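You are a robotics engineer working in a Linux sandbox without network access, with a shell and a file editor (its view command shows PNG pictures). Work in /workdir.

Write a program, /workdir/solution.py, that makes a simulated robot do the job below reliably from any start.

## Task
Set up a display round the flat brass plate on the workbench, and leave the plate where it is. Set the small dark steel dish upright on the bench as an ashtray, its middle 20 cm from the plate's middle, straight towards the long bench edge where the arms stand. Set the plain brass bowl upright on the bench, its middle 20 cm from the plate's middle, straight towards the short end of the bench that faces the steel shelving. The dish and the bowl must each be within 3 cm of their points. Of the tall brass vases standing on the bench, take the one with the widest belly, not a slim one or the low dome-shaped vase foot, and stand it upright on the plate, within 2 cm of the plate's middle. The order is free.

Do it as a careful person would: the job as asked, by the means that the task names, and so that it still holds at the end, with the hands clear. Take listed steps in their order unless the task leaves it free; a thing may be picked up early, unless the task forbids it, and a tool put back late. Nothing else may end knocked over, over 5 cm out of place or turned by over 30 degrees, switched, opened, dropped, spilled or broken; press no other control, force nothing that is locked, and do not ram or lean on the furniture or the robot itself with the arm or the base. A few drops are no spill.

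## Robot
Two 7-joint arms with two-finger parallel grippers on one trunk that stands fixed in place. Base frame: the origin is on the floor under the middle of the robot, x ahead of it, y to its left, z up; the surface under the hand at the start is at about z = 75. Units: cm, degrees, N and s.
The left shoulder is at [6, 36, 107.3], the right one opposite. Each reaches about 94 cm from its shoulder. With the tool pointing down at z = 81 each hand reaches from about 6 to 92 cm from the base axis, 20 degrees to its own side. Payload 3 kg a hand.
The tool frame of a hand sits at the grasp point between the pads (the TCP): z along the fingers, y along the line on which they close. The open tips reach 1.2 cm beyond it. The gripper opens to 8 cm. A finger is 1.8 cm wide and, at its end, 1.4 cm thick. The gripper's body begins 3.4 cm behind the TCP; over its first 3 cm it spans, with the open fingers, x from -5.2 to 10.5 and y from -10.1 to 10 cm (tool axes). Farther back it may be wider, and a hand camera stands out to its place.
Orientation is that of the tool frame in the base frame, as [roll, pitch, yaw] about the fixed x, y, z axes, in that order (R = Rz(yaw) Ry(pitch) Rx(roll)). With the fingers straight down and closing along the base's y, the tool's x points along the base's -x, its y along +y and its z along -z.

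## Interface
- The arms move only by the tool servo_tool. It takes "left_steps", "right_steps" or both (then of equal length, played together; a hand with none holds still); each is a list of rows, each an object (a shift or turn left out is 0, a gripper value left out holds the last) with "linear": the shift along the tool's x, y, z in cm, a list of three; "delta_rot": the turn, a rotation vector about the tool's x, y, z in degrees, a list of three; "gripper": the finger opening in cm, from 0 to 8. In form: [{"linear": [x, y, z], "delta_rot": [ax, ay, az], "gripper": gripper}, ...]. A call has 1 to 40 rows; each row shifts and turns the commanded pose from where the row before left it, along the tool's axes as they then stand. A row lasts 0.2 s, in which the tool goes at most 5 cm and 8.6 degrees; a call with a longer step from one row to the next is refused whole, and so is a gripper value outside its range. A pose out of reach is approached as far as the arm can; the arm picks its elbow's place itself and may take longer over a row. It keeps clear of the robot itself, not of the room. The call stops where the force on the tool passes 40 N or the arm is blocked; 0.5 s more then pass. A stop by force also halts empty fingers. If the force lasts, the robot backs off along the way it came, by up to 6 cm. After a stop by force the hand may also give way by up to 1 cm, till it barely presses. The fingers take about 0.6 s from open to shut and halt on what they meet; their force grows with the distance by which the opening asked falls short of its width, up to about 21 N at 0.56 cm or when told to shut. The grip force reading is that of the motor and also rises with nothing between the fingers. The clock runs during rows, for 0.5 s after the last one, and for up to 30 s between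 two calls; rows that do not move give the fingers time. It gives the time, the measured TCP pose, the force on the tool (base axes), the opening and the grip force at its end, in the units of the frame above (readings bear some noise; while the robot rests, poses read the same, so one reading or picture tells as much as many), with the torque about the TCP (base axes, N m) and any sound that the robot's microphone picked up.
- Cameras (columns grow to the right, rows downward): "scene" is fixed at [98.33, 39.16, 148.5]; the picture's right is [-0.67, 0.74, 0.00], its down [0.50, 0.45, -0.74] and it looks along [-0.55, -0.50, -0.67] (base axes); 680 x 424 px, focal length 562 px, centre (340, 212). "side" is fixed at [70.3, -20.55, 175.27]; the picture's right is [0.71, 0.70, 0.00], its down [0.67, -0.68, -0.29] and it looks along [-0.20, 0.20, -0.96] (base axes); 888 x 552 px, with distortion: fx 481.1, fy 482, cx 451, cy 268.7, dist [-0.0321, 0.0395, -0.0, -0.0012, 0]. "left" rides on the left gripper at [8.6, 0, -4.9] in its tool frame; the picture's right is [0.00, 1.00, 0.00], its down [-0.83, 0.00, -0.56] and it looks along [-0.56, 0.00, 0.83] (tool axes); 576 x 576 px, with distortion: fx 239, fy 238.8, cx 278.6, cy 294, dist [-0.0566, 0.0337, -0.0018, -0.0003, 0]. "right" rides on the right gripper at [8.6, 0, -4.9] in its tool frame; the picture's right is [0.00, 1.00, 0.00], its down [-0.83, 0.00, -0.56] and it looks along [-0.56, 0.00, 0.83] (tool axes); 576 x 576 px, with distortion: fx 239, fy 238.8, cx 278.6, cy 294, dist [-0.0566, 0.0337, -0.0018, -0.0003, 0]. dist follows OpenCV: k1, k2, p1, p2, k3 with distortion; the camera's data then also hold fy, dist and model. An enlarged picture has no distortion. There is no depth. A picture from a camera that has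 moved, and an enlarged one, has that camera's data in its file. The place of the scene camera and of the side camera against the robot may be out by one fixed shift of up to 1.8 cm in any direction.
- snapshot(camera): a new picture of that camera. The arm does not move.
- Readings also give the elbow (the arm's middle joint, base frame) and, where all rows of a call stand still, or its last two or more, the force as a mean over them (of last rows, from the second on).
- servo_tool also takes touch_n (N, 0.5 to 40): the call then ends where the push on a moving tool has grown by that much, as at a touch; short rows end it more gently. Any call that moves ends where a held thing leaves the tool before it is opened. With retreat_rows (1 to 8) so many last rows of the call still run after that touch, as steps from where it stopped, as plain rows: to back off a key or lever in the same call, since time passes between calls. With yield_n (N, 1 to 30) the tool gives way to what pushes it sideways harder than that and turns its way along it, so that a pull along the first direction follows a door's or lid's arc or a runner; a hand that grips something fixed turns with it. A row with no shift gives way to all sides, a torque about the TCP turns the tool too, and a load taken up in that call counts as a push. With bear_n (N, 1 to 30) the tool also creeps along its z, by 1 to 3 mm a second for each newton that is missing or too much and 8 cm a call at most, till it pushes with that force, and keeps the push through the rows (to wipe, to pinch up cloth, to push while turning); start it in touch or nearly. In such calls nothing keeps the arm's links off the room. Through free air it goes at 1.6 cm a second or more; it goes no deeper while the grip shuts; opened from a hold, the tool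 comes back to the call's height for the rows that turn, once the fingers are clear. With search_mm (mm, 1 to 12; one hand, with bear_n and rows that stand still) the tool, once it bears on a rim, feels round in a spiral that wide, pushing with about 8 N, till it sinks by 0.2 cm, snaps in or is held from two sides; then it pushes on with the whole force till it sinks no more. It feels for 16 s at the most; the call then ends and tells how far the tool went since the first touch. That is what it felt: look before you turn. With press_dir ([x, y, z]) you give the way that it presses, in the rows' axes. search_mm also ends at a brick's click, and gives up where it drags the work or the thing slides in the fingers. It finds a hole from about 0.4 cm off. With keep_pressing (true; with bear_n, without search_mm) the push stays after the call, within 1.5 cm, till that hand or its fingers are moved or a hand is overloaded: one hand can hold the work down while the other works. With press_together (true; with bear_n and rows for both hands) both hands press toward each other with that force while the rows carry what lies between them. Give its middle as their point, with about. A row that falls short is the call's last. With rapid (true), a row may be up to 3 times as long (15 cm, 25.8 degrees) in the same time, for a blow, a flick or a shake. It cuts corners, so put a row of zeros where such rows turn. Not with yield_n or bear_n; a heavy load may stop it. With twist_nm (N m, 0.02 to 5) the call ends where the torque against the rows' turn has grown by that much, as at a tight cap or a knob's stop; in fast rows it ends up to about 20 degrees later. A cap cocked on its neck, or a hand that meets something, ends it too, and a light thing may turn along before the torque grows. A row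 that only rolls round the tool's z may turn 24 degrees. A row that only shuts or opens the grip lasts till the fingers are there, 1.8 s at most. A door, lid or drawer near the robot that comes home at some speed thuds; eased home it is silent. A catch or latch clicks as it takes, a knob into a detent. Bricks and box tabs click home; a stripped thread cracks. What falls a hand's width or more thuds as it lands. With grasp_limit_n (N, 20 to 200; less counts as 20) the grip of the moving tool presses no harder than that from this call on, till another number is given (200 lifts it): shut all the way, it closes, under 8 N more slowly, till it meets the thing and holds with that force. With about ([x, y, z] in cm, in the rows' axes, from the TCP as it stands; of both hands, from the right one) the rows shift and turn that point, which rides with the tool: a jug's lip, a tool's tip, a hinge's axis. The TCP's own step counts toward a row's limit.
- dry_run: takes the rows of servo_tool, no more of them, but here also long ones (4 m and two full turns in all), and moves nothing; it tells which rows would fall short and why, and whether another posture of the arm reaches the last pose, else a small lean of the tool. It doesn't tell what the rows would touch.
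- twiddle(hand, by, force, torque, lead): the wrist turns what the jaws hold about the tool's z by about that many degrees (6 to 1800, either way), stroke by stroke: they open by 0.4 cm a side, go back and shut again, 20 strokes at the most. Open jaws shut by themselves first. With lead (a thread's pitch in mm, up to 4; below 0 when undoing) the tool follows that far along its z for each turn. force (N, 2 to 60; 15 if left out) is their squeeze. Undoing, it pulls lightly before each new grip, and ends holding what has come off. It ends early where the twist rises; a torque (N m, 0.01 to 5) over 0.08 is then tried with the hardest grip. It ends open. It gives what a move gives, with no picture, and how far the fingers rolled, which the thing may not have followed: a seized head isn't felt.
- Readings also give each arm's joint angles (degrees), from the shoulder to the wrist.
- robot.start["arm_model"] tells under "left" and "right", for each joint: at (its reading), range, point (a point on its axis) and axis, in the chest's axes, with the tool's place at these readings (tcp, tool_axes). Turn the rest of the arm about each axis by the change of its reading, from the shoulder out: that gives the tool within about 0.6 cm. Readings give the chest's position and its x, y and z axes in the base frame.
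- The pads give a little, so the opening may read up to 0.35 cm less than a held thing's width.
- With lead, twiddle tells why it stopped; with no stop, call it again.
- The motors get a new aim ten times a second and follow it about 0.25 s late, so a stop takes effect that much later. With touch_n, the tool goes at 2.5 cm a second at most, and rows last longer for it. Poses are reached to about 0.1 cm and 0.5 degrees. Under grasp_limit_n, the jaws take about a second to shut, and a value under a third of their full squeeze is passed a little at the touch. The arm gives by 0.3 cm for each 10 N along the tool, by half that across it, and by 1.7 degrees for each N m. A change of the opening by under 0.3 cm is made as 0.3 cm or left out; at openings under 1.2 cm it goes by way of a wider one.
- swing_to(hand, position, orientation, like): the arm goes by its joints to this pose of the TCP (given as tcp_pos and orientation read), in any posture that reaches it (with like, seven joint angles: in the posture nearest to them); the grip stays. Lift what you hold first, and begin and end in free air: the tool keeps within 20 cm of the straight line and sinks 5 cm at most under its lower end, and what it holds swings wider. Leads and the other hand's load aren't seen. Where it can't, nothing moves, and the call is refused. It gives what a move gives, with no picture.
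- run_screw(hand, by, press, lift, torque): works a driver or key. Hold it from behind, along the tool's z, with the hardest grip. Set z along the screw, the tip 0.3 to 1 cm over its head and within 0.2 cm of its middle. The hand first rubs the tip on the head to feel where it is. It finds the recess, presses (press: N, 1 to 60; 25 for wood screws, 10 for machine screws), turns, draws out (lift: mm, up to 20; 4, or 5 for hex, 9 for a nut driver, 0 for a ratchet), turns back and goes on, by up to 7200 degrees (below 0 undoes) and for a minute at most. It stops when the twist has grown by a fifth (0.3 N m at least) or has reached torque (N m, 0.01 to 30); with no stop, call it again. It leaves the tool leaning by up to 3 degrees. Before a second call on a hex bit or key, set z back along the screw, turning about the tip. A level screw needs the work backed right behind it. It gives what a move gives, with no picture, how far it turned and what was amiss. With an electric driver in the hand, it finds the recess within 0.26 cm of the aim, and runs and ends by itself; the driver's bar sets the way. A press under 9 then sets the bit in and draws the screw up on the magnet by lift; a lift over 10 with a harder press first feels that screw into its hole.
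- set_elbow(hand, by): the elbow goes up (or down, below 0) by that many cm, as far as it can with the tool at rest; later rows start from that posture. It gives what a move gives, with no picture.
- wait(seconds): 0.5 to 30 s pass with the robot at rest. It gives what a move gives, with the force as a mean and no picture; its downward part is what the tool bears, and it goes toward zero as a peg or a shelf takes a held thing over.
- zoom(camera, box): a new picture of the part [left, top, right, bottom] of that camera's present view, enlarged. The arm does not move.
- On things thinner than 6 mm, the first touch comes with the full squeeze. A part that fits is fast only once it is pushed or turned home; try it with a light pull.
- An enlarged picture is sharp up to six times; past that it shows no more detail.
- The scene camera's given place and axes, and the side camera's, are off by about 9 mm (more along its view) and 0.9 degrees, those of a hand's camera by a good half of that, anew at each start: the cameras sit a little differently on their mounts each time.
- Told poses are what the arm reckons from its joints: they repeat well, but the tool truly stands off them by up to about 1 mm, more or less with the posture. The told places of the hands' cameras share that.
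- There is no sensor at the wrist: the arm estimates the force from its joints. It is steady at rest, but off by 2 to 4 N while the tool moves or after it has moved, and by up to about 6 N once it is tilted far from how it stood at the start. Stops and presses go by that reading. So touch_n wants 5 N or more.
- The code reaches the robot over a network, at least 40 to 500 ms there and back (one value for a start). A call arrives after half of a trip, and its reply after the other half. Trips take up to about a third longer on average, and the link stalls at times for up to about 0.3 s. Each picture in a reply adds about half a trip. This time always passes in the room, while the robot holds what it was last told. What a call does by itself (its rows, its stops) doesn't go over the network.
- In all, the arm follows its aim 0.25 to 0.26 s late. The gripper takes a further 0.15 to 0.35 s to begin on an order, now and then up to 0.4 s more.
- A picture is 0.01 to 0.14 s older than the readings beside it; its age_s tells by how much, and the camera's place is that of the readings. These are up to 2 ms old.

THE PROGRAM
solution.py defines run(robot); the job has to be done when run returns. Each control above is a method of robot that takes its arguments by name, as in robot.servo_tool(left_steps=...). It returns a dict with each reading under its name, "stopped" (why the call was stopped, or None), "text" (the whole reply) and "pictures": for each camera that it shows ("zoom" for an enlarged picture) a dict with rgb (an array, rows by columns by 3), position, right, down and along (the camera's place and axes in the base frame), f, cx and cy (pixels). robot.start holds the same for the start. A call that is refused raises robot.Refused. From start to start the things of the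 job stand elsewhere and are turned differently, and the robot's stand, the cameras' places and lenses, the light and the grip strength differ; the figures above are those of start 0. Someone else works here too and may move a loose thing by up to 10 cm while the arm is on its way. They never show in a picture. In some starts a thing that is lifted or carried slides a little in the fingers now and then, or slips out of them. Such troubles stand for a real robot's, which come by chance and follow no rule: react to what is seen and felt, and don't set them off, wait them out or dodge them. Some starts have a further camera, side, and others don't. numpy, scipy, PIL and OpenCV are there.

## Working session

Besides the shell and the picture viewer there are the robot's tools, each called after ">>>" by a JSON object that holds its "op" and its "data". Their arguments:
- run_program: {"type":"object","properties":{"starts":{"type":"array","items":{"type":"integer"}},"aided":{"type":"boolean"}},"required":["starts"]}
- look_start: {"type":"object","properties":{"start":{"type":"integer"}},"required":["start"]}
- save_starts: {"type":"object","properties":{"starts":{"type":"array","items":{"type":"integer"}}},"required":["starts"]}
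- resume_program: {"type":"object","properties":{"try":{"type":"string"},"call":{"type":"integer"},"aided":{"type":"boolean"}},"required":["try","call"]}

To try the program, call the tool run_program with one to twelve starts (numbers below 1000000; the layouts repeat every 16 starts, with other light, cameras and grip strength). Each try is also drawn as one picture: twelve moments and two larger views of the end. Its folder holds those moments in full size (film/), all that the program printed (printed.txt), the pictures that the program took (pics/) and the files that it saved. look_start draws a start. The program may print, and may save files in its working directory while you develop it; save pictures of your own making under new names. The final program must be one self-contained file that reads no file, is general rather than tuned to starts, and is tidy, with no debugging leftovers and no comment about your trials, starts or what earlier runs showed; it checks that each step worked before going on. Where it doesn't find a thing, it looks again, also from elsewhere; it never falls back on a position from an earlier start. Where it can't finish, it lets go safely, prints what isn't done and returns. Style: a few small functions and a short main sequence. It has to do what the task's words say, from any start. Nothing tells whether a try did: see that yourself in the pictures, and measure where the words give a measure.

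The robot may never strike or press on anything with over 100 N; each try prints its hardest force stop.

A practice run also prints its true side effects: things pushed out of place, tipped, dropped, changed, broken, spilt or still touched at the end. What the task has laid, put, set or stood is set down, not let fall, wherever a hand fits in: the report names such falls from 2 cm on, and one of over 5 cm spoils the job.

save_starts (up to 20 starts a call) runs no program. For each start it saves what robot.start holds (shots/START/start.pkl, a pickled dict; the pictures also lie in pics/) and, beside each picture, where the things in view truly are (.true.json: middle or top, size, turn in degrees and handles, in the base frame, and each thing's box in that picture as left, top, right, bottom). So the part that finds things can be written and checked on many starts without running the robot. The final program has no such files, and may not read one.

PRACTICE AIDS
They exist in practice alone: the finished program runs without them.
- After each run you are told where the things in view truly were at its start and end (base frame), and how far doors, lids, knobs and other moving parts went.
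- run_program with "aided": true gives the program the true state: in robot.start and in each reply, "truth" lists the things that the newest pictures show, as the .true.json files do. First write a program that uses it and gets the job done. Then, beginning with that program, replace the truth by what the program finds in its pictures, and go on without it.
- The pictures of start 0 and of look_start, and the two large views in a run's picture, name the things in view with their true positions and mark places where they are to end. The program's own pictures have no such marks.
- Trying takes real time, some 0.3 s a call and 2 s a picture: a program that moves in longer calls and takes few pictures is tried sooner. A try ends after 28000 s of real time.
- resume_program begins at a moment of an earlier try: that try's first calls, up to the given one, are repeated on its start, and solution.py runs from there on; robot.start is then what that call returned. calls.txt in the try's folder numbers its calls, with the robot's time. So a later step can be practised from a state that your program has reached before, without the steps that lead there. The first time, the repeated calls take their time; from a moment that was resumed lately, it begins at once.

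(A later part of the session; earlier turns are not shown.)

```bash
cd /workdir && cat act.py && cat dev.py && cat solution.py
```

```text
from vis import *

BENCH_HEIGHT = 75.0     # nominal; measured again in the first survey
DISPLAY_RADIUS = 20.0
CARRY_HEIGHT = 3.6      # of a carried thing's foot: clears the plate and the dish
TRAVEL_HEIGHT = 44.0    # of an empty hand: clears the vase
TOLERANCE = {"bowl": 1.8, "dish": 1.8, "vase": 1.3}
# Grasp point (distance from the axis, height), the tool's lean from upright, opening, squeeze, stand-offs.
GRASP = {"bowl": dict(out=6.4, up=4.6, lean=17.5, opening=4.0, squeeze=30, looks=(12, 5)),
         "dish": dict(out=5.0, up=2.15, lean=20.0, opening=3.0, squeeze=30, looks=(12, 5)),
         "vase": dict(out=0.1, up=21.5, lean=75.0, opening=8.0, squeeze=200, looks=(22, 13, 6))}
# Balls (x, y, z, radius in the tool frame) that cover fingers, body, wrist and camera.
HAND = np.array([[0, y, z, 2.4] for y in (-8, -4, 0, 4, 8) for z in (-5.7, -8)] + [[0, 0, z, 6] for z in (-14, -21, -28)]
                + [[0, 7, -13, 4], [0, -7, -13, 4], [-4.2, 0, -6.6, 2.3], [9.6, 0, -6.7, 2.2], [0, 2, 0, 1.5], [0, -2, 0, 1.5]])
DOWN = np.diag([-1.0, 1.0, -1.0])
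# Where the left hand looks from (x, y, turn); the right hand mirrors it.
STANCES = [(46, 22, 0), (58, 28, -55), (60, 18, -15)]


class Setback(Exception):
    """A step did not work out; the bench is surveyed again."""


def rows_through(poses, step, turn=8.0):
    rows = []
    for (start, axes), (end, end_axes) in zip(poses, poses[1:]):
        swing = Rotation.from_matrix(axes.T @ end_axes).as_rotvec(degrees=True)
        count = max(1, int(np.ceil(max(np.linalg.norm(end - start) / step, np.linalg.norm(swing) / turn))))
        for _ in range(count):
            rows.append({"linear": ((end - start) @ axes / count).tolist(), "delta_rot": (swing / count).tolist()})
            axes = axes @ rotation(swing / count)
    return rows


class Arm:
    def __init__(self, robot, name):
        self.robot, self.name, self.state = robot, name, robot.start
        self.side = 1 if name == "left" else -1
        self.shoulder = np.add(robot.start["chest position"], robot.start["arm_model"][name]["point"][0])
        self.mount = np.zeros(6)

    def read(self, key):
        return np.array(self.state[f"{self.name}_{key}"])

    @property
    def pose(self):
        return self.read("tcp_pos"), Rotation.from_euler("xyz", self.read("orientation"), degrees=True).as_matrix()

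    def play(self, rows, **options):
        for i in range(0, len(rows), 40):
            self.state = self.robot.servo_tool(**{f"{self.name}_steps": rows[i:i + 40]}, **options)
            if self.state["stopped"]:
                break

    def go(self, *poses, step=4.0):
        self.play(rows_through([self.pose, *poses], step, min(8.0, 3 * step)))
        tcp, axes = self.pose
        if self.state["stopped"] or np.linalg.norm(tcp - poses[-1][0]) > 1.5 or np.trace(axes.T @ poses[-1][1]) < 2.99:
            raise Setback(f"the {self.name} hand did not get there ({self.state['stopped'] or 'out of reach'})")

    def feel(self, pose, step, force=8):
        """Go slowly till something is touched; returns how far short of the pose that was."""
        self.play(rows_through([self.pose, pose], step), touch_n=force)
        return np.linalg.norm(self.pose[0] - pose[0])

    def grip(self, opening, **options):
        self.play([{"gripper": opening}], **options)

    def reaches(self, *poses):
        reply = self.robot.dry_run(**{f"{self.name}_steps": rows_through([self.pose, *poses], 100, 45)})
        return "fall short" not in reply["text"]

    def look(self):
        return View(self.robot.snapshot(camera=self.name)["pictures"][self.name], self.mount)


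def shifted(pose, by):
    return pose[0] + by, pose[1]


def backed(pose, by):
    return shifted(pose, -by * pose[1][:, 2])


def at_height(pose, z):
    return shifted(pose, (z - pose[0][2]) * UP)


def grasp_pose(name, place, yaw, side):
    """The vase is taken by its neck from the side; the bowl and the dish by the wall on one side of the tool."""
    grasp = GRASP[name]
    if name == "vase":
        out, lean = np.array([-1.0, 0, 0]), rotation([0, -grasp["lean"], 0])
    else:
        out, lean = np.array([0.0, side, 0]), rotation([-side * grasp["lean"], 0, 0])
    turn = rotation([*place[3:], 0]) @ rotation(yaw * UP)
    return place[:3] + turn @ (grasp["out"] * out + grasp["up"] * UP), turn @ lean @ DOWN


class Display:
    def __init__(self, robot):
        self.arms = [Arm(robot, "left"), Arm(robot, "right")]
        self.bench = BENCH_HEIGHT
        self.places = {}
        self.bench_yaw = None

    # Seeing

    def take_stance(self, x, y, yaw, arms):
        for arm in arms:
            arm.go((np.array([x, arm.side * y, self.bench + TRAVEL_HEIGHT + 2]), rotation(arm.side * yaw * UP) @ DOWN))

    def search(self, name, views, xs, ys, step):
        feet = grid(np.arange(*xs, step), np.arange(*ys, step), [self.bench])[:, :, 0]
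        maps = np.array([score_map(name, view, feet) for view in views])
        score = np.sort(maximum_filter(maps, (1, 3, 3)) + 0.1 * maps, 0)[-2:].mean(0) / 1.1
        best = np.unravel_index(score.argmax(), score.shape)
        return np.r_[feet[best], 0, 0], score[best]

    def refine(self, name, views, guess, loose=False):
        spread = np.array([2, 2, 1, 8, 8] if loose else [2, 2, 0.03, 0.05, 0.05])
        place, shares = align(lambda p: [outline(name, p, view) for view in views], guess, spread)
        return place, np.mean(sorted(shares)[-2:])

    def find(self, name, views, near=None, within=13):
        xs, ys = ((22, 100), (-58, 55)) if near is None else ((c - within, c + within) for c in near[:2])
        guess, score = self.search(name, views, xs, ys, 0.6 if near is None else 0.35)
        place, share = self.refine(name, views, guess)
        NOTE("find", name, len(views), place, score, share)
        return place if score > 0.55 and share > 0.45 else None

    def calibrate(self, views):
        names, mounts = list(self.places), [arm.mount for arm in self.arms]
        pads = [(view, "pad", *view.pads) for view in views]
        def model(values):
            mounts[0][:], mounts[1][:] = values[:6], values[6:12]
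            self.bench = values[12]
            self.places = {name: np.r_[xy, self.bench, 0, 0] for name, xy in zip(names, values[13:].reshape(-1, 2))}
            return pads + [outline(name, self.places[name], view) for name in names for view in views]
        guess = np.r_[mounts[0], mounts[1], self.bench, np.ravel([self.places[name][:2] for name in names])]
        values, shares = align(model, guess, np.r_[[0.5] * 12, 0.1, [2] * 2 * len(names)], (1.2, 0.6, 0.2))
        model(values)
        NOTE("calib", values, np.array(shares))

    def measure_bench(self, views):
        """The turn of the bench: the long edge by the robot and the short end on its left are at right angles."""
        yaws, run = np.arange(-20, 20.1, 0.5), np.arange(-30, 30.0, 1.5)
        def edge(normal, offsets):
            middle = np.array([55, 0, self.bench])
            points = middle + offsets[:, None, None] * normal + run[:, None] * np.cross(UP, normal)
            return sum(contrast(view, "bench", points, normal, 0.6) for view in views).max()
        scores = [edge(-heading(yaw), np.arange(10, 36, 0.3)) + edge(heading(yaw + 90), np.arange(20, 60, 0.3)) for yaw in yaws]
        self.bench_yaw = yaws[np.argmax(scores)]
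        NOTE("bench", self.bench_yaw, np.max(scores), np.median(scores))

    def survey(self):
        first, views = self.bench_yaw is None, []
        for arm in self.arms:
            if arm.pose[0][2] < self.bench + TRAVEL_HEIGHT - 2:
                arm.go(at_height(arm.pose, self.bench + TRAVEL_HEIGHT))
            if arm.read("gripper_width") < 7.5:
                arm.grip(8)
        for stance in STANCES:
            self.take_stance(*stance, sorted(self.arms, key=lambda arm: arm.side * arm.pose[0][1]))
            for arm in self.arms:
                view = arm.look()
                view.pads = pad_outline(*arm.pose, arm.read("gripper_width"))
                if first and len(views) < 2:
                    NOTE("pads", mount_from_pads(view, *view.pads))
                views.append(view)
            if first and len(views) < 4:
                continue
            found = {name: self.find(name, views) for name in SIZE}
            self.places = {name: place for name, place in found.items() if place is not None}
            if len(self.places) == len(SIZE):
                break
        if first:
            self.calibrate(views)
            self.measure_bench(views)
        NOTE("survey", self.places)

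    # Planning

    def goal(self, name):
        offset = {"bowl": heading(self.bench_yaw + 90), "dish": -heading(self.bench_yaw), "vase": 0 * UP}[name]
        foot = self.places["plate"][:3] + DISPLAY_RADIUS * offset
        return np.r_[foot[:2], self.bench + (0.4 if name == "vase" else 0), 0, 0]

    def undone(self):
        return [name for name in TOLERANCE if name not in self.places or "plate" not in self.places
                or np.linalg.norm((self.places[name] - self.goal(name))[:2]) > TOLERANCE[name]]

    def clearance(self, balls, ignore):
        """The least gap between balls (..., n, 4) and the things on the bench, taken as cylinders."""
        gaps = [np.maximum(np.linalg.norm(balls[..., :2] - place[:2], axis=-1) - SIZE[name][0],
                           balls[..., 2] - place[2] - SIZE[name][1]) - balls[..., 3]
                for name, place in self.places.items() if name not in ignore]
        return np.min(gaps + [np.full(balls.shape[:-1], 99.0)], 0).min(-1)

    def hand_balls(self, pose):
        return np.c_[pose[0] + HAND[:, :3] @ pose[1].T, HAND[:, 3]]

    def grasp_cost(self, arm, name, place, yaw, side):
        pose = grasp_pose(name, place, yaw, side)
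        gap = min(self.clearance(self.hand_balls(backed(pose, by)), [name]) for by in (0, 6, GRASP[name]["looks"][0]))
        wrist = (backed(pose, 21)[0] if name != "vase" else place[:3]) - arm.shoulder
        reach, twist = np.hypot(*wrist[:2]), yaw - np.degrees(np.arctan2(wrist[1], wrist[0]))
        if name == "vase":
            strain = 0.2 * abs(twist + arm.side * 42) + (5 if arm.side > 0 else 0)
        else:
            strain = max(0, reach - 68) + 0.5 * max(0, 42 - reach) + 0.1 * max(0, abs(twist) - 70) + 0.02 * abs(yaw) + (side < 0) * 2
        return strain + 3 * max(0, 4 - gap) + (100 if gap < 0.8 else 0)

    def plan(self, name, goal, arms):
        """The arm and the tool's turns at both ends, with the most room and the least strain."""
        plans, yaws, high = [], np.arange(-120, 121, 10), self.bench + TRAVEL_HEIGHT
        for arm in arms:
            for side in (1,) if name == "vase" else (1, -1):
                pick, put = ([self.grasp_cost(arm, name, p, yaw, side) for yaw in yaws] for p in (self.places[name], goal))
                cost = np.add.outer(pick, put) + 0.02 * np.abs(np.subtract.outer(yaws, yaws))
                for i in range(len(yaws)):
                    plans.append((cost[i].min(), arm, side, yaws[i], yaws[cost[i].argmin()]))
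        for cost, arm, side, yaw, goal_yaw in sorted(plans, key=lambda plan: plan[0])[:12]:
            pick, put = grasp_pose(name, self.places[name], yaw, side), grasp_pose(name, goal, goal_yaw, side)
            NOTE("plan", name, cost, arm.name, side, yaw, goal_yaw)
            if cost < 100 and arm.reaches(at_height(backed(pick, GRASP[name]["looks"][0]), high), pick, put):
                return arm, side, yaw, goal_yaw
        raise Setback(f"no grasp of the {name} is in reach")

    def detour(self, name, start, end):
        """The pose to carry the thing through, so that it and the hand keep clear of the taller things."""
        foot = self.places[name][:3] + CARRY_HEIGHT * UP
        balls = np.vstack([self.hand_balls(start), [*foot + SIZE[name][0] * UP, SIZE[name][0]]])
        a, b = start[0], end[0]
        vias = grid(*[np.arange(min(a[i], b[i]) - 24, max(a[i], b[i]) + 24, 3) for i in (0, 1)], [a[2]]).reshape(-1, 1, 3)
        t = np.linspace(0, 1, 15)[:, None]
        path = np.concatenate([a + t * (vias - a), vias + t * (b - vias)], 1) - a
        gaps = self.clearance(balls + np.pad(path, [(0, 0), (0, 0), (0, 1)])[:, :, None], [name, "plate", "dish"])
        length = np.linalg.norm(np.diff(path, axis=1), axis=2).sum(1)
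        best = (length + 5 * np.maximum(0, 4 - gaps).sum(1)).argmin()
        NOTE("via", vias[best, 0], gaps[best].min())
        return vias[best, 0], start[1]

    # Handling

    def approach(self, arm, name, side, yaw):
        """Bring the open fingers round the thing, looking again on the way."""
        grasp = GRASP[name]
        pose = grasp_pose(name, self.places[name], yaw, side)
        arm.go(at_height(backed(pose, grasp["looks"][0]), self.bench + TRAVEL_HEIGHT))
        arm.grip(grasp["opening"], grasp_limit_n=grasp["squeeze"])
        for stand_off in grasp["looks"]:
            arm.go(backed(pose, stand_off), step=4 if stand_off == grasp["looks"][0] else 2)
            place = self.find(name, [arm.look()], self.places[name], 2.5)
            if place is None or np.linalg.norm((place - self.places[name])[:2]) > 1.5:
                arm.go(backed(pose, grasp["looks"][0]))
                raise Setback(f"the {name} is no longer where it was")
            self.places[name] = place
            pose = grasp_pose(name, place, yaw, side)
        short = arm.feel(pose, 1.0)
        NOTE("short", short)
        if short > 0.8:
            arm.go(backed(arm.pose, grasp["looks"][0]), step=2)
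            raise Setback(f"the hand met something short of the {name}")

    def holds(self, arm, name):
        low, high = (2.3, 4.5) if name == "vase" else (0.12, 1.8)
        return low < arm.read("gripper_width") < high

    def move(self, name):
        goal, grasp = self.goal(name), GRASP[name]
        arm, side, yaw, goal_yaw = self.plan(name, goal, self.arms)
        self.take_stance(40, 42, 0, [other for other in self.arms if other is not arm])
        self.approach(arm, name, side, yaw)
        try:
            arm.grip(0)
            if not self.holds(arm, name):
                raise Setback(f"the fingers missed the {name}")
            lift = CARRY_HEIGHT * UP
            start, put = shifted(arm.pose, lift), grasp_pose(name, goal, goal_yaw, side)
            arm.go(start, step=0.7)
            NOTE("held", name, arm)
            arm.go(self.detour(name, start, put), at_height(put, start[0][2]), step=1.6)
            NOTE("held", name, arm)
            if not self.holds(arm, name):
                raise Setback(f"the {name} slipped out")
            NOTE("short", arm.feel(shifted(put, -0.5 * UP), 0.4))
            NOTE("held", name, arm)
        finally:
            arm.grip(grasp["opening"])
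            arm.go(backed(arm.pose, 14), step=2)


def run(robot):
    display = Display(robot)
    for _ in range(10):
        try:
            display.survey()
            todo = [name for name in display.undone() if name in display.places and "plate" in display.places]
            if not todo:
                break
            display.move(todo[0])
        except Setback as setback:
            print(setback)
    print("Not done:", display.undone())
"""Development wrapper: logs every call, picture and the truth; the program never sees the truth."""
import sys,pickle,builtins,time,traceback,numpy as np
sys.path.insert(0,'/workdir')
np.set_printoptions(precision=2,suppress=True,linewidth=250)
NAMES={'dish':'dark steel dish','bowl':'plain brass bowl','plate':'plain brass plate','vase':'wide brass vase'}
class Spy:
    def __init__(s,robot):
        s.r=robot;s.start=robot.start;s.Refused=robot.Refused;s.f=open('log.txt','w');s.pics=[];s.T={};s.n=0;s.last=robot.start;s.note_truth(robot.start)
    def w(s,*a): print(*a,file=s.f,flush=True)
    def note_truth(s,r):
        for t in r.get('truth',[]):
            for k,n in NAMES.items():
                if t['name']==n:
                    o=s.T.get(k)
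                    if o and (np.linalg.norm(np.subtract(o['centre'],t['centre']))>.35 or abs(o['tilt']-t['tilt'])>2): s.w('      TRUE',k,o['centre'],'->',t['centre'],'tilt',t['tilt'],t['foot_top_z'])
                    s.T[k]=t
    def __getattr__(s,name):
        def call(**kw):
            r=getattr(s.r,name)(**kw);s.n+=1
            if name=='snapshot':
                s.note_truth(r);s.pics.append(dict(n=s.n,hand=kw['camera'],pic=r['pictures'][kw['camera']],truth=dict(s.T),state={k:v for k,v in s.last.items() if k not in('truth','text','pictures','arm_model')}))
                s.w(s.n,'snap',kw['camera'],len(s.pics)-1)
            elif name=='dry_run': s.w(s.n,'dry',r['text'][:150])
            else:
                s.last=r;h='left' if 'left_steps' in kw or kw.get('hand')=='left' else 'right'
                s.w(s.n,r['t'],name[:5],h,len(kw.get(h+'_steps',[])),r[h+'_tcp_pos'],'q',np.round(r[h+'_joint angles']).astype(int).tolist(),'F',r[h+'_ft_force'],'w',r[h+'_gripper_width'],r[h+'_grasp_force'],'STOP '+r['stopped'][:160] if r['stopped'] else '',*['SOUND '+l for l in r['text'].split('\n') if 'sound' in l or 'heard' in l or 'thud' in l])
            return r
        return call
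    def note(s,tag,*a):
        if tag=='held':
            if s.T: a[1].look()
            return
        if tag=='find' and a[0] in s.T: a=a+('ERR',a[2][:2]-s.T[a[0]]['centre'][:2])
        if tag=='survey' and s.T: a=[f"{k} {v[:2]-s.T[k]['centre'][:2]}" for k,v in a[0].items() if k in s.T]
        s.w('   ',tag,*[round(float(x),2) if isinstance(x,(float,np.floating)) else x for x in a])
def wrap(module):
    def run(robot):
        spy=Spy(robot);builtins.NOTE=spy.note;t=time.process_time()
        def pr(*a): builtins.print(*a);spy.w('PRINT',*a)
        module.print=pr
        try: module.run(spy)
        finally: pickle.dump(spy.pics,open('log.pkl','wb'));spy.w('cpu',time.process_time()-t)
    return run
import sys; sys.path.insert(0,'/workdir')
import dev, act
run = dev.wrap(act)
```

```bash
cd /workdir && cat runs/006_start7/log.txt | cut -c1-220
```

```text
1 1.1 servo left 2 [56.6, 15.79, 118.98] q [16, -3, 6, 105, 0, 78, 21] F [0.2, -1.4, -0.6] w 7.99 0.1 
2 2.3 servo right 3 [53.19, -22.79, 119.0] q [10, -13, 5, 116, 1, 77, 15] F [0.6, -0.2, -0.3] w 7.99 0.0 
3 3.8 servo left 4 [46.02, 21.99, 120.94] q [15, -25, 4, 124, 2, 81, 18] F [-0.7, -2.0, -0.7] w 7.99 0.1 
4 4.8 servo right 2 [46.01, -21.91, 120.92] q [11, -25, 6, 124, 3, 81, 17] F [-0.2, -0.3, 0.4] w 7.99 0.1 
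5 snap left 0
    pads (np.float64(0.9853215270996094), np.float64(1.0))
6 snap right 1
    pads (np.float64(0.8596915058135987), np.float64(0.96875))
7 7.9 servo right 7 [58.0, -27.98, 121.07] q [14, -6, -4, 105, 0, 81, -46] F [-1.9, 0.3, -0.4] w 7.99 0.0 
8 10.0 servo left 7 [57.96, 28.06, 121.04] q [17, -6, -8, 105, -1, 82, -46] F [-0.1, -0.7, -0.2] w 7.99 0.0 
9 snap left 2
10 snap right 3
    find plate 4 [58.05  0.13 74.97 -0.01 -0.01] 0.97 1.0 ERR [-0.15 -0.07]
    find bowl 4 [ 46.8  -24.09  75.    -0.01  -0.  ] 0.96 1.0 ERR [-0.2  -0.09]
    find dish 4 [34.96 -2.34 75.   -0.   -0.  ] 0.86 0.47 ERR [0.16 0.16]
    find vase 4 [ 72.11 -18.68  75.02   0.01   0.  ] 0.84 0.77 ERR [-0.09  0.02]
    calib [  0.13   0.14  -0.77  -0.15  -0.26   0.02   0.43   0.26  -1.56  -0.26  -0.07  -0.02  75.23  58.18   0.    46.97 -24.1   34.79  -2.64  72.07 -18.86] [1.   0.14 0.75 1.   1.   1.   1.   1.   0.8  1.   0.77 1.   
    bench 0.0 5.66 2.06
    survey plate [-0.02 -0.2 ] bowl [-0.03 -0.1 ] dish [-0.01 -0.14] vase [-0.13 -0.16]
    plan bowl 2.28 left 1 10 0
11 dry every row is in reach
12 21.2 servo right 7 [39.88, -41.98, 121.22] q [-2, -39, -6, 134, -4, 85, -5] F [0.8, 0.0, 0.5] w 7.99 0.1 
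13 24.3 servo left 12 [45.33, -14.26, 119.13] q [34, 5, 17, 100, 8, 60, 58] F [2.1, 0.4, 0.3] w 7.99 0.0 
14 25.6 servo left 1 [45.34, -14.28, 119.07] q [34, 4, 17, 100, 8, 60, 58] F [2.1, 1.1, 0.6] w 4.01 0.0 
15 27.6 servo left 7 [45.24, -14.27, 91.37] q [35, 22, 17, 120, 6, 24, 54] F [0.7, 0.3, 2.9] w 4.01 0.0 
16 snap left 4
    find bowl 1 [ 46.85 -23.91  75.15   0.01   0.01] 0.96 0.87 ERR [-0.15  0.09]
17 29.4 servo left 4 [45.41, -16.07, 84.43] q [40, 32, 12, 115, 6, 18, 54] F [0.2, -0.1, 0.8] w 4.01 0.0 
18 snap left 5
    find bowl 1 [ 46.84 -23.93  75.13   0.02   0.  ] 0.87 0.68 ERR [-0.16  0.07]
19 32.4 servo left 5 [45.86, -17.65, 79.86] q [42, 40, 12, 110, 6, 15, 54] F [2.5, -0.6, 1.1] w 4.01 0.0 
    short 0.19
20 33.7 servo left 1 [45.84, -17.66, 79.8] q [42, 40, 11, 110, 6, 15, 55] F [1.5, -2.4, -1.1] w 0.31 32.9 
21 35.5 servo left 6 [45.82, -17.57, 83.4] q [41, 35, 12, 112, 6, 18, 55] F [0.9, 0.8, -3.0] w 0.31 33.4 
      TRUE bowl [47.0, -24.0, 78.0] -> [46.2, -23.9, 81.8] tilt 3 [78.4, 85.2]
22 snap left 6
    via [ 45.84 -17.66  83.4 ] 10.74
23 42.5 servo left 30 [58.33, 26.29, 83.31] q [-19, 23, 26, 132, 17, 27, -10] F [0.6, -0.2, -3.4] w 0.31 32.9 
      TRUE bowl [46.2, -23.9, 81.8] -> [57.5, 20.1, 81.6] tilt 2 [78.2, 85.0]
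24 snap left 7
25 45.6 servo left 10 [58.21, 26.41, 79.79] q [-19, 29, 26, 131, 15, 22, -10] F [0.4, -0.2, -2.8] w 0.31 32.8 STOP stopped in row 10 (left hand): the force on the tool changed by as much as was asked; the commanded pose 
    short 0.46
      TRUE bowl [57.5, 20.1, 81.6] -> [57.4, 20.2, 78.1] tilt 3 [74.7, 81.5]
26 snap left 8
27 47.3 servo left 1 [58.22, 26.4, 79.79] q [-19, 29, 26, 131, 15, 22, -10] F [1.2, -0.2, 0.2] w 4.01 0.1 
28 49.6 servo left 8 [58.22, 30.58, 93.15] q [-26, 9, 28, 132, 20, 42, -13] F [0.3, 0.5, -0.9] w 4.01 0.0 
29 51.7 servo left 7 [58.06, 30.52, 119.32] q [-26, -8, 24, 110, 21, 79, -7] F [0.5, -1.5, -2.2] w 4.01 0.1 
30 53.0 servo left 1 [58.08, 30.5, 119.22] q [-26, -8, 24, 110, 21, 79, -7] F [0.9, -1.0, -1.1] w 7.99 0.0 
31 55.2 servo left 4 [46.08, 22.02, 121.27] q [-23, -30, 33, 122, 16, 84, 5] F [1.0, -1.3, -1.2] w 7.99 0.1 
32 57.1 servo right 6 [45.97, -21.93, 121.22] q [6, -25, 11, 123, 4, 82, 15] F [0.6, 0.1, 0.5] w 7.99 0.1 
      TRUE bowl [57.4, 20.2, 78.1] -> [57.4, 20.1, 78.0] tilt 0 [75.0, 81.0]
33 snap left 9
34 snap right 10
    find plate 2 [58.14  0.03 75.23 -0.01 -0.  ] 0.96 1.0 ERR [-0.06 -0.17]
    find bowl 2 [57.25 19.79 75.21  0.01 -0.01] 0.94 0.93 ERR [-0.15 -0.31]
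    find dish 2 [34.74 -2.64 75.23 -0.    0.  ] 0.87 0.8 ERR [-0.06 -0.14]
    find vase 2 [ 72.09 -18.91  75.24   0.    -0.01] 0.84 0.76 ERR [-0.11 -0.21]
    survey plate [-0.06 -0.17] bowl [-0.15 -0.31] dish [-0.06 -0.14] vase [-0.11 -0.21]
    plan dish 0.0 right 1 0 0
35 dry right hand would fall short: row 1, 2, 3 (row 1: the arm would meet the other arm; short by 7.8 cm and 5.0 degrees; another posture of the arm reaches
    plan dish 0.4 right 1 -10 -10
36 dry right hand would fall short: row 1, 2, 3 (row 1: the arm would meet the other arm; short by 7.2 cm and 6.0 degrees; another posture of the arm reaches
    plan dish 0.4 right 1 10 0
37 dry right hand would fall short: row 1, 2, 3 (row 1: the arm would meet the other arm; short by 7.8 cm and 5.0 degrees; another posture of the arm reaches
    plan dish 0.8 right 1 20 0
38 dry right hand would fall short: row 1, 2, 3 (row 1: the arm would meet the other arm; short by 6.7 cm and 6.0 degrees; another posture of the arm reaches
    plan dish 0.89 left 1 -20 -10
39 dry every row is in reach
40 64.0 servo right 6 [40.08, -42.01, 121.07] q [-2, -39, -6, 134, -4, 85, -6] F [-0.4, 0.6, -1.2] w 7.99 0.1 
41 65.7 servo left 5 [37.78, 5.96, 119.06] q [-8, -33, 34, 128, 38, 81, -5] F [2.0, -0.6, 0.5] w 7.99 0.1 
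42 67.1 servo left 1 [37.8, 5.98, 119.06] q [-8, -33, 34, 128, 38, 81, -5] F [1.6, -0.6, 0.1] w 3.03 0.1 
43 69.4 servo left 8 [37.73, 5.94, 88.7] q [-10, 1, 51, 151, 42, 28, -16] F [2.5, 0.0, 1.3] w 3.03 0.0 
44 snap left 11
    find dish 1 [34.71 -2.35 75.23 -0.01 -0.  ] 0.93 0.73 ERR [-0.09  0.15]
45 71.9 servo left 4 [36.99, 3.89, 82.07] q [-3, 18, 46, 150, 29, 11, -7] F [0.5, 0.9, 2.6] w 3.03 0.1 
46 snap left 12
    find dish 1 [34.7  -2.24 75.24 -0.01  0.  ] 0.91 0.63 ERR [-0.1   0.26]
47 74.9 servo left 5 [36.36, 2.48, 77.37] q [5, 29, 39, 148, 25, 3, -6] F [1.4, -0.8, -0.7] w 3.03 0.0 
    short 0.06
48 76.2 servo left 1 [36.36, 2.43, 77.49] q [3, 29, 40, 148, 25, 3, -7] F [-1.0, -0.5, 2.3] w 0.48 32.7 
49 78.1 servo left 6 [36.37, 2.47, 80.97] q [1, 22, 44, 149, 27, 8, -5] F [2.9, -2.0, -2.2] w 0.31 33.1 
      TRUE dish [34.8, -2.5, 76.1] -> [34.9, -2.0, 78.4] tilt 14 [75.8, 81.0]
50 snap left 13
    via [36.36  2.43 81.09] 3.83
51 79.8 servo left 4 [38.99, 4.89, 81.07] q [-2, 21, 44, 149, 31, 6, -3] F [0.1, -2.6, -1.7] w 0.31 33.1 
      TRUE dish [34.9, -2.0, 78.4] -> [38.3, 0.2, 78.5] tilt 14 [75.9, 81.2]
52 snap left 14
53 82.5 servo left 11 [39.09, 4.98, 78.71] q [-3, 27, 43, 149, 30, 2, -5] F [2.1, -1.5, 1.8] w 0.31 32.4 STOP stopped in row 9 (left hand): the force on the tool changed by as much as was asked; the commanded pose now li
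    short 1.84
      TRUE dish [38.3, 0.2, 78.5] -> [38.4, 0.1, 76.6] tilt 9 [74.6, 78.7]
54 snap left 15
55 85.0 servo left 1 [39.07, 4.97, 78.75] q [-4, 28, 44, 149, 30, 1, -5] F [1.4, -1.5, 0.3] w 3.03 0.1 
56 87.1 servo left 7 [39.88, 9.71, 91.79] q [-19, -10, 55, 152, 50, 35, -16] F [2.3, -0.4, -0.9] w 3.03 0.1 
57 89.3 servo left 7 [39.76, 9.67, 119.19] q [-15, -36, 35, 130, 40, 82, -2] F [0.6, -1.2, 0.0] w 3.03 0.0 
58 91.0 servo left 1 [39.79, 9.69, 119.19] q [-15, -36, 35, 130, 40, 82, -2] F [1.8, -0.2, -1.0] w 7.99 0.0 
59 93.3 servo left 4 [45.99, 21.95, 121.24] q [-28, -32, 36, 122, 18, 85, 3] F [1.9, -1.4, -0.1] w 7.99 0.0 
60 95.2 servo right 6 [46.0, -21.99, 121.19] q [6, -25, 11, 123, 4, 82, 15] F [1.0, -0.8, -1.2] w 7.99 0.0 
      TRUE dish [38.4, 0.1, 76.6] -> [38.4, 0.3, 76.1] tilt 0 [75.0, 77.3]
61 snap left 16
62 snap right 17
    find plate 2 [58.14  0.01 75.24 -0.01 -0.  ] 0.96 1.0 ERR [-0.06 -0.19]
    find bowl 2 [57.24 19.74 75.22  0.01 -0.01] 0.94 0.96 ERR [-0.16 -0.36]
    find dish 2 [38.35  0.16 75.24 -0.    0.  ] 0.87 0.78 ERR [-0.05 -0.14]
    find vase 2 [ 72.01 -18.88  75.24  -0.    -0.  ] 0.84 0.73 ERR [-0.19 -0.18]
    survey plate [-0.06 -0.19] bowl [-0.16 -0.36] dish [-0.05 -0.14] vase [-0.19 -0.18]
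    plan vase 1.76 right 1 60 80
63 dry every row is in reach
64 101.3 servo left 6 [40.06, 42.01, 121.24] q [-32, -40, 15, 133, 10, 86, -21] F [0.8, -0.7, -1.1] w 7.99 0.1 
65 104.7 servo right 12 [61.36, -37.36, 119.25] q [54, -22, -64, 128, 67, 56, -112] F [0.2, 1.8, -2.6] w 7.99 0.0 
66 105.5 servo right 1 [61.35, -37.35, 119.25] q [53, -22, -64, 128, 67, 56, -112] F [0.0, 1.7, -2.4] w 7.99 0.1 
67 107.4 servo right 5 [61.35, -37.41, 102.4] q [90, -23, -105, 133, 74, 53, -135] F [0.4, 1.1, -2.5] w 7.99 0.0 
68 snap right 18
    find vase 1 [ 72.7  -17.74  75.25   0.01   0.  ] 0.93 0.81 ERR [0.5  0.96]
69 109.5 servo right 6 [66.38, -28.57, 100.16] q [110, -34, -110, 126, 79, 38, -138] F [0.7, 1.5, -0.9] w 7.99 0.1 
70 snap right 19
    find vase 1 [ 72.27 -18.47  75.28   0.01   0.01] 0.91 0.75 ERR [0.07 0.23]
71 111.3 servo right 4 [69.37, -23.77, 98.32] q [122, -40, -113, 120, 81, 30, -140] F [1.2, 1.4, -1.5] w 7.99 0.1 
72 snap right 20
    find vase 1 [ 72.02 -18.89  75.25   0.01   0.01] 0.88 0.69 ERR [-0.18 -0.19]
73 114.6 servo right 6 [71.97, -18.85, 96.79] q [131, -47, -116, 114, 84, 25, -144] F [0.4, 1.8, 1.0] w 7.99 0.1 
    short 0.13
74 116.6 servo right 1 [72.01, -18.85, 96.77] q [131, -47, -116, 113, 84, 25, -144] F [3.9, 0.6, 0.9] w 3.77 32.6 
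75 118.5 servo right 6 [71.93, -18.91, 100.38] q [129, -43, -113, 114, 82, 25, -139] F [1.9, 0.9, -11.1] w 3.77 32.9 
      TRUE vase [72.2, -18.7, 90.6] -> [72.1, -18.7, 94.3] tilt 1 [78.6, 110.0]
76 snap right 21
    via [ 70.12 -15.85 100.37] 7.65
77 122.6 servo right 16 [58.17, -0.07, 100.38] q [138, -42, -105, 124, 85, 24, -143] F [3.0, 1.2, -10.3] w 3.77 32.4 
      TRUE vase [72.1, -18.7, 94.3] -> [58.1, 0.2, 94.3] tilt 0 [78.6, 110.0]
78 snap right 22
79 125.8 servo right 10 [58.1, -0.1, 97.14] q [141, -46, -108, 123, 86, 24, -148] F [3.2, 0.2, -11.2] w 3.74 31.8 STOP stopped in row 10 (right hand): the force on the tool changed by as much as was asked; the commanded 
    short 0.51
      TRUE vase [58.1, 0.2, 94.3] -> [58.2, 0.2, 91.1] tilt 0 [75.4, 106.8]
80 snap right 23
81 128.0 servo right 1 [58.11, -0.13, 97.13] q [141, -46, -108, 123, 86, 24, -148] F [1.5, 0.2, -0.8] w 7.99 0.0 
82 130.3 servo right 8 [55.79, -13.46, 100.73] q [111, -32, -97, 137, 76, 40, -139] F [2.9, 2.3, -2.5] w 7.99 0.0 
83 132.0 servo right 5 [55.88, -13.47, 119.28] q [79, -29, -61, 133, 65, 44, -110] F [1.5, 2.9, -0.9] w 7.99 0.2 
84 135.4 servo right 14 [45.91, -22.04, 121.22] q [16, -25, 2, 123, 1, 81, 18] F [0.4, 0.6, 0.1] w 7.99 0.0 
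85 138.0 servo left 6 [45.99, 22.11, 121.2] q [-26, -32, 35, 122, 18, 85, 3] F [0.3, 0.0, 0.5] w 7.99 0.1 
86 snap left 24
87 snap right 25
    find plate 2 [58.14 -0.   75.23 -0.01 -0.  ] 0.79 0.81 ERR [-0.06 -0.2 ]
    find bowl 2 [57.27 19.72 75.21  0.01 -0.01] 0.94 0.97 ERR [-0.13 -0.38]
    find dish 2 [38.36  0.14 75.23 -0.    0.  ] 0.87 0.81 ERR [-0.04 -0.16]
    find vase 2 [58.27 -0.01 75.28  0.   -0.01] 0.78 0.7 ERR [-0.03 -0.21]
    survey plate [-0.06 -0.2 ] bowl [-0.13 -0.38] dish [-0.04 -0.16] vase [-0.03 -0.21]
PRINT Not done: []
cpu 20.675218615
```

>>> {"op": "run_program", "data": {"starts": [8,9,10,11,12,13,14,15], "aided": true}}

```text
start 8: the program ran to its end; ended at 154 s after 88 calls; force stops 0; side effects: none; picture: runs/007_start8/film.png
truly, at the start (base frame, cm): dark steel dish middle [37.7, -27.8, 76.1], turned 3.0 degrees; workbench left end top [52.0, -7.0, 75.0], turned -90.0 degrees; plain brass bowl middle [56.0, -30.7, 78.0], turned -83.0 degrees; wide brass vase middle [73.8, -24.5, 90.6], turned -33.0 degrees; plain brass plate middle [59.9, 1.8, 76.0], turned -90.0 degrees; red-banded punch middle [46.1, -42.7, 81.9], turned 45.0 degrees; blue-banded punch middle [46.5, -47.1, 81.9], turned 88.0 degrees; green-banded punch middle [46.5, -51.3, 81.9], turned 143.0 degrees; wooden punch block middle [46.5, -49.0, 77.7], turned -90.0 degrees; wooden-handled scriber middle [54.6, -51.8, 75.6], turned -87.0 degrees
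truly, at the end (base frame, cm): dark steel dish middle [39.9, 1.4, 76.1], turned 0.0 degrees; workbench left end top [52.0, -7.0, 75.0], turned -90.0 degrees; plain brass bowl middle [58.9, 22.7, 78.0], turned 37.0 degrees; wide brass vase middle [59.7, 2.3, 91.0], turned 0.0 degrees; plain brass plate middle [59.9, 1.8, 76.0], turned -90.0 degrees; red-banded punch middle [46.1, -42.7, 81.9], turned 45.0 degrees
Not done: []

start 9: the program ran to its end; ended at 136 s after 83 calls; force stops 0; side effects: none; picture: runs/007_start9/film.png
truly, at the start (base frame, cm): dark steel dish middle [43.2, -11.1, 76.1], turned -92.0 degrees; workbench left end top [52.0, -2.0, 75.0], turned -90.0 degrees; plain brass bowl middle [57.3, -20.2, 78.0], turned 86.0 degrees; wide brass vase middle [72.1, -17.0, 90.6], turned -86.0 degrees; plain brass plate middle [63.5, 5.9, 76.0], turned -90.0 degrees; red-banded punch middle [46.1, -37.7, 81.9], turned 45.0 degrees; blue-banded punch middle [46.5, -42.1, 81.9], turned 88.0 degrees; green-banded punch middle [46.5, -46.3, 81.9], turned 143.0 degrees; wooden punch block middle [46.5, -44.0, 77.7], turned -90.0 degrees; wooden-handled scriber middle [54.6, -46.8, 75.6], turned -87.0 degrees
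truly, at the end (base frame, cm): dark steel dish middle [43.3, 6.0, 76.1], turned -95.0 degrees; workbench left end top [52.0, -2.0, 75.0], turned -90.0 degrees; plain brass bowl middle [62.8, 26.2, 78.0], turned 80.0 degrees; wide brass vase middle [63.5, 6.3, 91.0], turned -66.0 degrees; plain brass plate middle [63.5, 5.9, 76.0], turned -90.0 degrees; red-banded punch middle [46.1, -37.7, 81.9], turned 45.0 degrees; blue-banded punch middle [46.5, -42.1, 81.9], turned 88.0 degrees
Not done: []

start 10: the program ran to its end; ended at 160 s after 83 calls; force stops 0; side effects: none; picture: runs/007_start10/film.png
truly, at the start (base frame, cm): dark steel dish middle [48.5, 13.7, 76.1], turned 60.0 degrees; workbench left end top [57.0, 3.0, 75.0], turned -90.0 degrees; plain brass bowl middle [57.0, -19.0, 78.0], turned -90.0 degrees; wide brass vase middle [76.5, -16.3, 90.6], turned 58.0 degrees; plain brass plate middle [70.6, 3.7, 76.0], turned -90.0 degrees; red-banded punch middle [51.1, -32.7, 81.9], turned 45.0 degrees; blue-banded punch middle [51.5, -37.1, 81.9], turned 88.0 degrees; green-banded punch middle [51.5, -41.3, 81.9], turned 143.0 degrees; wooden punch block middle [51.5, -39.0, 77.7], turned -90.0 degrees; wooden-handled scriber middle [59.6, -41.8, 75.6], turned -87.0 degrees; large brass vase foot middle [87.4, -42.8, 84.8], turned -70.0 degrees
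truly, at the end (base frame, cm): dark steel dish middle [50.7, 3.9, 76.1], turned 59.0 degrees; workbench left end top [57.0, 3.0, 75.0], turned -90.0 degrees; plain brass bowl middle [69.7, 24.1, 78.0], turned -108.0 degrees; wide brass vase middle [70.4, 3.8, 91.0], turned 69.0 degrees; plain brass plate middle [70.6, 3.7, 76.0], turned -90.0 degrees; red-banded punch middle [51.1, -32.7, 81.9], turned 45.0 degrees; blue-banded punch middle [51.5, -37.1, 81.9], turned 88.0 degrees; green-banded punch middle [51.5, -41.3, 81.9], turned 143.0 degrees
Not done: []

start 11: the program ran to its end; ended at 116 s after 70 calls; force stops 0; side effects: none; picture: runs/007_start11/film.png
truly, at the start (base frame, cm): dark steel dish middle [32.7, -1.0, 76.1], turned -82.0 degrees; workbench left end top [47.0, -2.0, 75.0], turned -90.0 degrees; plain brass bowl middle [47.0, -24.0, 78.0], turned -90.0 degrees; wide brass vase middle [62.6, -15.9, 90.6], turned 137.0 degrees; plain brass plate middle [56.7, 4.0, 76.0], turned -90.0 degrees; red-banded punch middle [41.1, -37.7, 81.9], turned 45.0 degrees; blue-banded punch middle [41.5, -42.1, 81.9], turned 88.0 degrees; green-banded punch middle [41.5, -46.3, 81.9], turned 143.0 degrees; wooden-handled scriber middle [49.6, -46.8, 75.6], turned -87.0 degrees; wooden punch block middle [41.5, -44.0, 77.7], turned -90.0 degrees; large brass vase foot middle [77.4, -47.8, 84.8], turned -70.0 degrees
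truly, at the end (base frame, cm): dark steel dish middle [36.6, 4.3, 76.1], turned -144.0 degrees; workbench left end top [47.0, -2.0, 75.0], turned -90.0 degrees; plain brass bowl middle [55.9, 24.0, 78.0], turned -108.0 degrees; wide brass vase middle [62.6, -15.9, 90.6], turned 137.0 degrees; plain brass plate middle [56.7, 4.0, 76.0], turned -90.0 degrees
the right hand did not get there (out of reach)
the right hand did not get there (out of reach)
the right hand did not get there (out of reach)
the right hand did not get there (out of reach)
the right hand did not get there (out of reach)
the right hand did not get there (out of reach)
the right hand did not get there (out of reach)
the right hand did not get there (out of reach)
Not done: ['dish', 'vase']

start 12: the program ran to its end; ended at 304 s after 187 calls; force stops 0; side effects: plate was pushed out of place; picture: runs/007_start12/film.png
truly, at the start (base frame, cm): dark steel dish middle [37.7, -19.7, 76.1], turned -175.0 degrees; workbench left end top [52.0, 3.0, 75.0], turned -90.0 degrees; plain brass bowl middle [52.0, -19.0, 78.0], turned -90.0 degrees; wide brass vase middle [80.2, -14.6, 90.6], turned -96.0 degrees; plain brass plate middle [62.1, 12.6, 76.0], turned -90.0 degrees; red-banded punch middle [46.1, -32.7, 81.9], turned 45.0 degrees; blue-banded punch middle [46.5, -37.1, 81.9], turned 88.0 degrees; green-banded punch middle [46.5, -41.3, 81.9], turned 143.0 degrees; wooden punch block middle [46.5, -39.0, 77.7], turned -90.0 degrees; wooden-handled scriber middle [54.6, -41.8, 75.6], turned -87.0 degrees
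truly, at the end (base frame, cm): dark steel dish middle [37.7, -19.7, 76.1], turned -175.0 degrees; workbench left end top [52.0, 3.0, 75.0], turned -90.0 degrees; plain brass bowl middle [62.0, 33.3, 78.3], turned -96.0 degrees; wide brass vase middle [80.2, -14.6, 90.6], turned -96.0 degrees; plain brass plate middle [74.8, 26.6, 76.0], turned -152.0 degrees; green-banded punch middle [46.5, -41.3, 81.9], turned 143.0 degrees; blue-banded punch middle [46.5, -37.1, 81.9], turned 88.0 degrees; red-banded punch middle [46.1, -32.7, 81.9], turned 45.0 degrees; wooden punch block middle [46.5, -39.0, 77.7], turned -90.0 degrees
the bowl is no longer where it was
the bowl is no longer where it was
the bowl is no longer where it was
the bowl is no longer where it was
the bowl is no longer where it was
the bowl is no longer where it was
the bowl is no longer where it was
the bowl is no longer where it was
the bowl is no longer where it was
Not done: ['bowl', 'dish', 'vase']

start 13: the program ran to its end; ended at 174 s after 105 calls; force stops 0; side effects: none; picture: runs/007_start13/film.png
truly, at the start (base frame, cm): dark steel dish middle [40.1, 0.4, 76.1], turned -112.0 degrees; workbench left end top [52.0, -2.0, 75.0], turned -90.0 degrees; plain brass bowl middle [52.0, -24.0, 78.0], turned -90.0 degrees; wide brass vase middle [67.0, -16.0, 90.6], turned -120.0 degrees; plain brass plate middle [63.6, 5.3, 76.0], turned -90.0 degrees; red-banded punch middle [46.1, -37.7, 81.9], turned 45.0 degrees; blue-banded punch middle [46.5, -42.1, 81.9], turned 88.0 degrees; green-banded punch middle [46.5, -46.3, 81.9], turned 143.0 degrees
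truly, at the end (base frame, cm): dark steel dish middle [43.7, 4.8, 76.1], turned -113.0 degrees; workbench left end top [52.0, -2.0, 75.0], turned -90.0 degrees; plain brass bowl middle [63.3, 25.2, 78.0], turned -102.0 degrees; wide brass vase middle [63.4, 4.4, 91.0], turned -100.0 degrees; plain brass plate middle [63.6, 5.3, 76.0], turned -90.0 degrees; red-banded punch middle [46.1, -37.7, 81.9], turned 45.0 degrees; blue-banded punch middle [46.5, -42.1, 81.9], turned 88.0 degrees
the left hand did not get there (stopped in row 6 (left hand): the held thing left the tool; the commanded pose is now the measured one)
Not done: []

start 14: the program ran to its end; ended at 334 s after 220 calls; force stops 0; side effects: plate was pushed out of place; picture: runs/007_start14/film.png
truly, at the start (base frame, cm): dark steel dish middle [38.1, -5.8, 76.1], turned -172.0 degrees; workbench left end top [52.0, -7.0, 75.0], turned -90.0 degrees; plain brass bowl middle [52.0, -29.0, 78.0], turned -90.0 degrees; wide brass vase middle [78.7, -29.5, 90.6], turned -146.0 degrees; plain brass plate middle [65.6, -10.0, 76.0], turned -90.0 degrees; red-banded punch middle [46.1, -42.7, 81.9], turned 45.0 degrees; blue-banded punch middle [46.5, -47.1, 81.9], turned 88.0 degrees; green-banded punch middle [46.5, -51.3, 81.9], turned 143.0 degrees; wooden punch block middle [46.5, -49.0, 77.7], turned -90.0 degrees; wooden-handled scriber middle [54.6, -51.8, 75.6], turned -87.0 degrees
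truly, at the end (base frame, cm): dark steel dish middle [41.0, -4.3, 76.1], turned 168.0 degrees; workbench left end top [52.0, -7.0, 75.0], turned -90.0 degrees; plain brass bowl middle [54.6, 23.9, 78.0], turned -49.0 degrees; wide brass vase middle [58.8, -10.4, 90.6], turned -110.0 degrees; plain brass plate middle [54.3, 3.6, 76.0], turned -124.0 degrees
the dish is no longer where it was
the dish is no longer where it was
the dish is no longer where it was
Not done: ['dish', 'vase']

start 15: the program ran to its end; ended at 143 s after 89 calls; force stops 0; side effects: none; picture: runs/007_start15/film.png
truly, at the start (base frame, cm): dark steel dish middle [40.9, 12.5, 76.1], turned 8.0 degrees; workbench left end top [47.0, 3.0, 75.0], turned -90.0 degrees; plain brass bowl middle [39.1, -17.9, 78.0], turned -79.0 degrees; wide brass vase middle [70.1, -16.9, 90.6], turned -73.0 degrees; plain brass plate middle [60.3, 2.5, 76.0], turned -90.0 degrees; red-banded punch middle [41.1, -32.7, 81.9], turned 45.0 degrees; blue-banded punch middle [41.5, -37.1, 81.9], turned 88.0 degrees; green-banded punch middle [41.5, -41.3, 81.9], turned 143.0 degrees; wooden-handled scriber middle [49.6, -41.8, 75.6], turned -87.0 degrees; wooden punch block middle [41.5, -39.0, 77.7], turned -90.0 degrees; large brass vase foot middle [77.4, -42.8, 84.8], turned -70.0 degrees
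truly, at the end (base frame, cm): dark steel dish middle [40.3, 2.2, 76.1], turned 7.0 degrees; workbench left end top [47.0, 3.0, 75.0], turned -90.0 degrees; plain brass bowl middle [60.8, 22.6, 78.0], turned -72.0 degrees; wide brass vase middle [60.2, 2.6, 91.0], turned -53.0 degrees; plain brass plate middle [60.3, 2.5, 76.0], turned -90.0 degrees; red-banded punch middle [41.1, -32.7, 81.9], turned 45.0 degrees; blue-banded punch middle [41.5, -37.1, 81.9], turned 88.0 degrees; green-banded punch middle [41.5, -41.3, 81.9], turned 143.0 degrees
Not done: []
```

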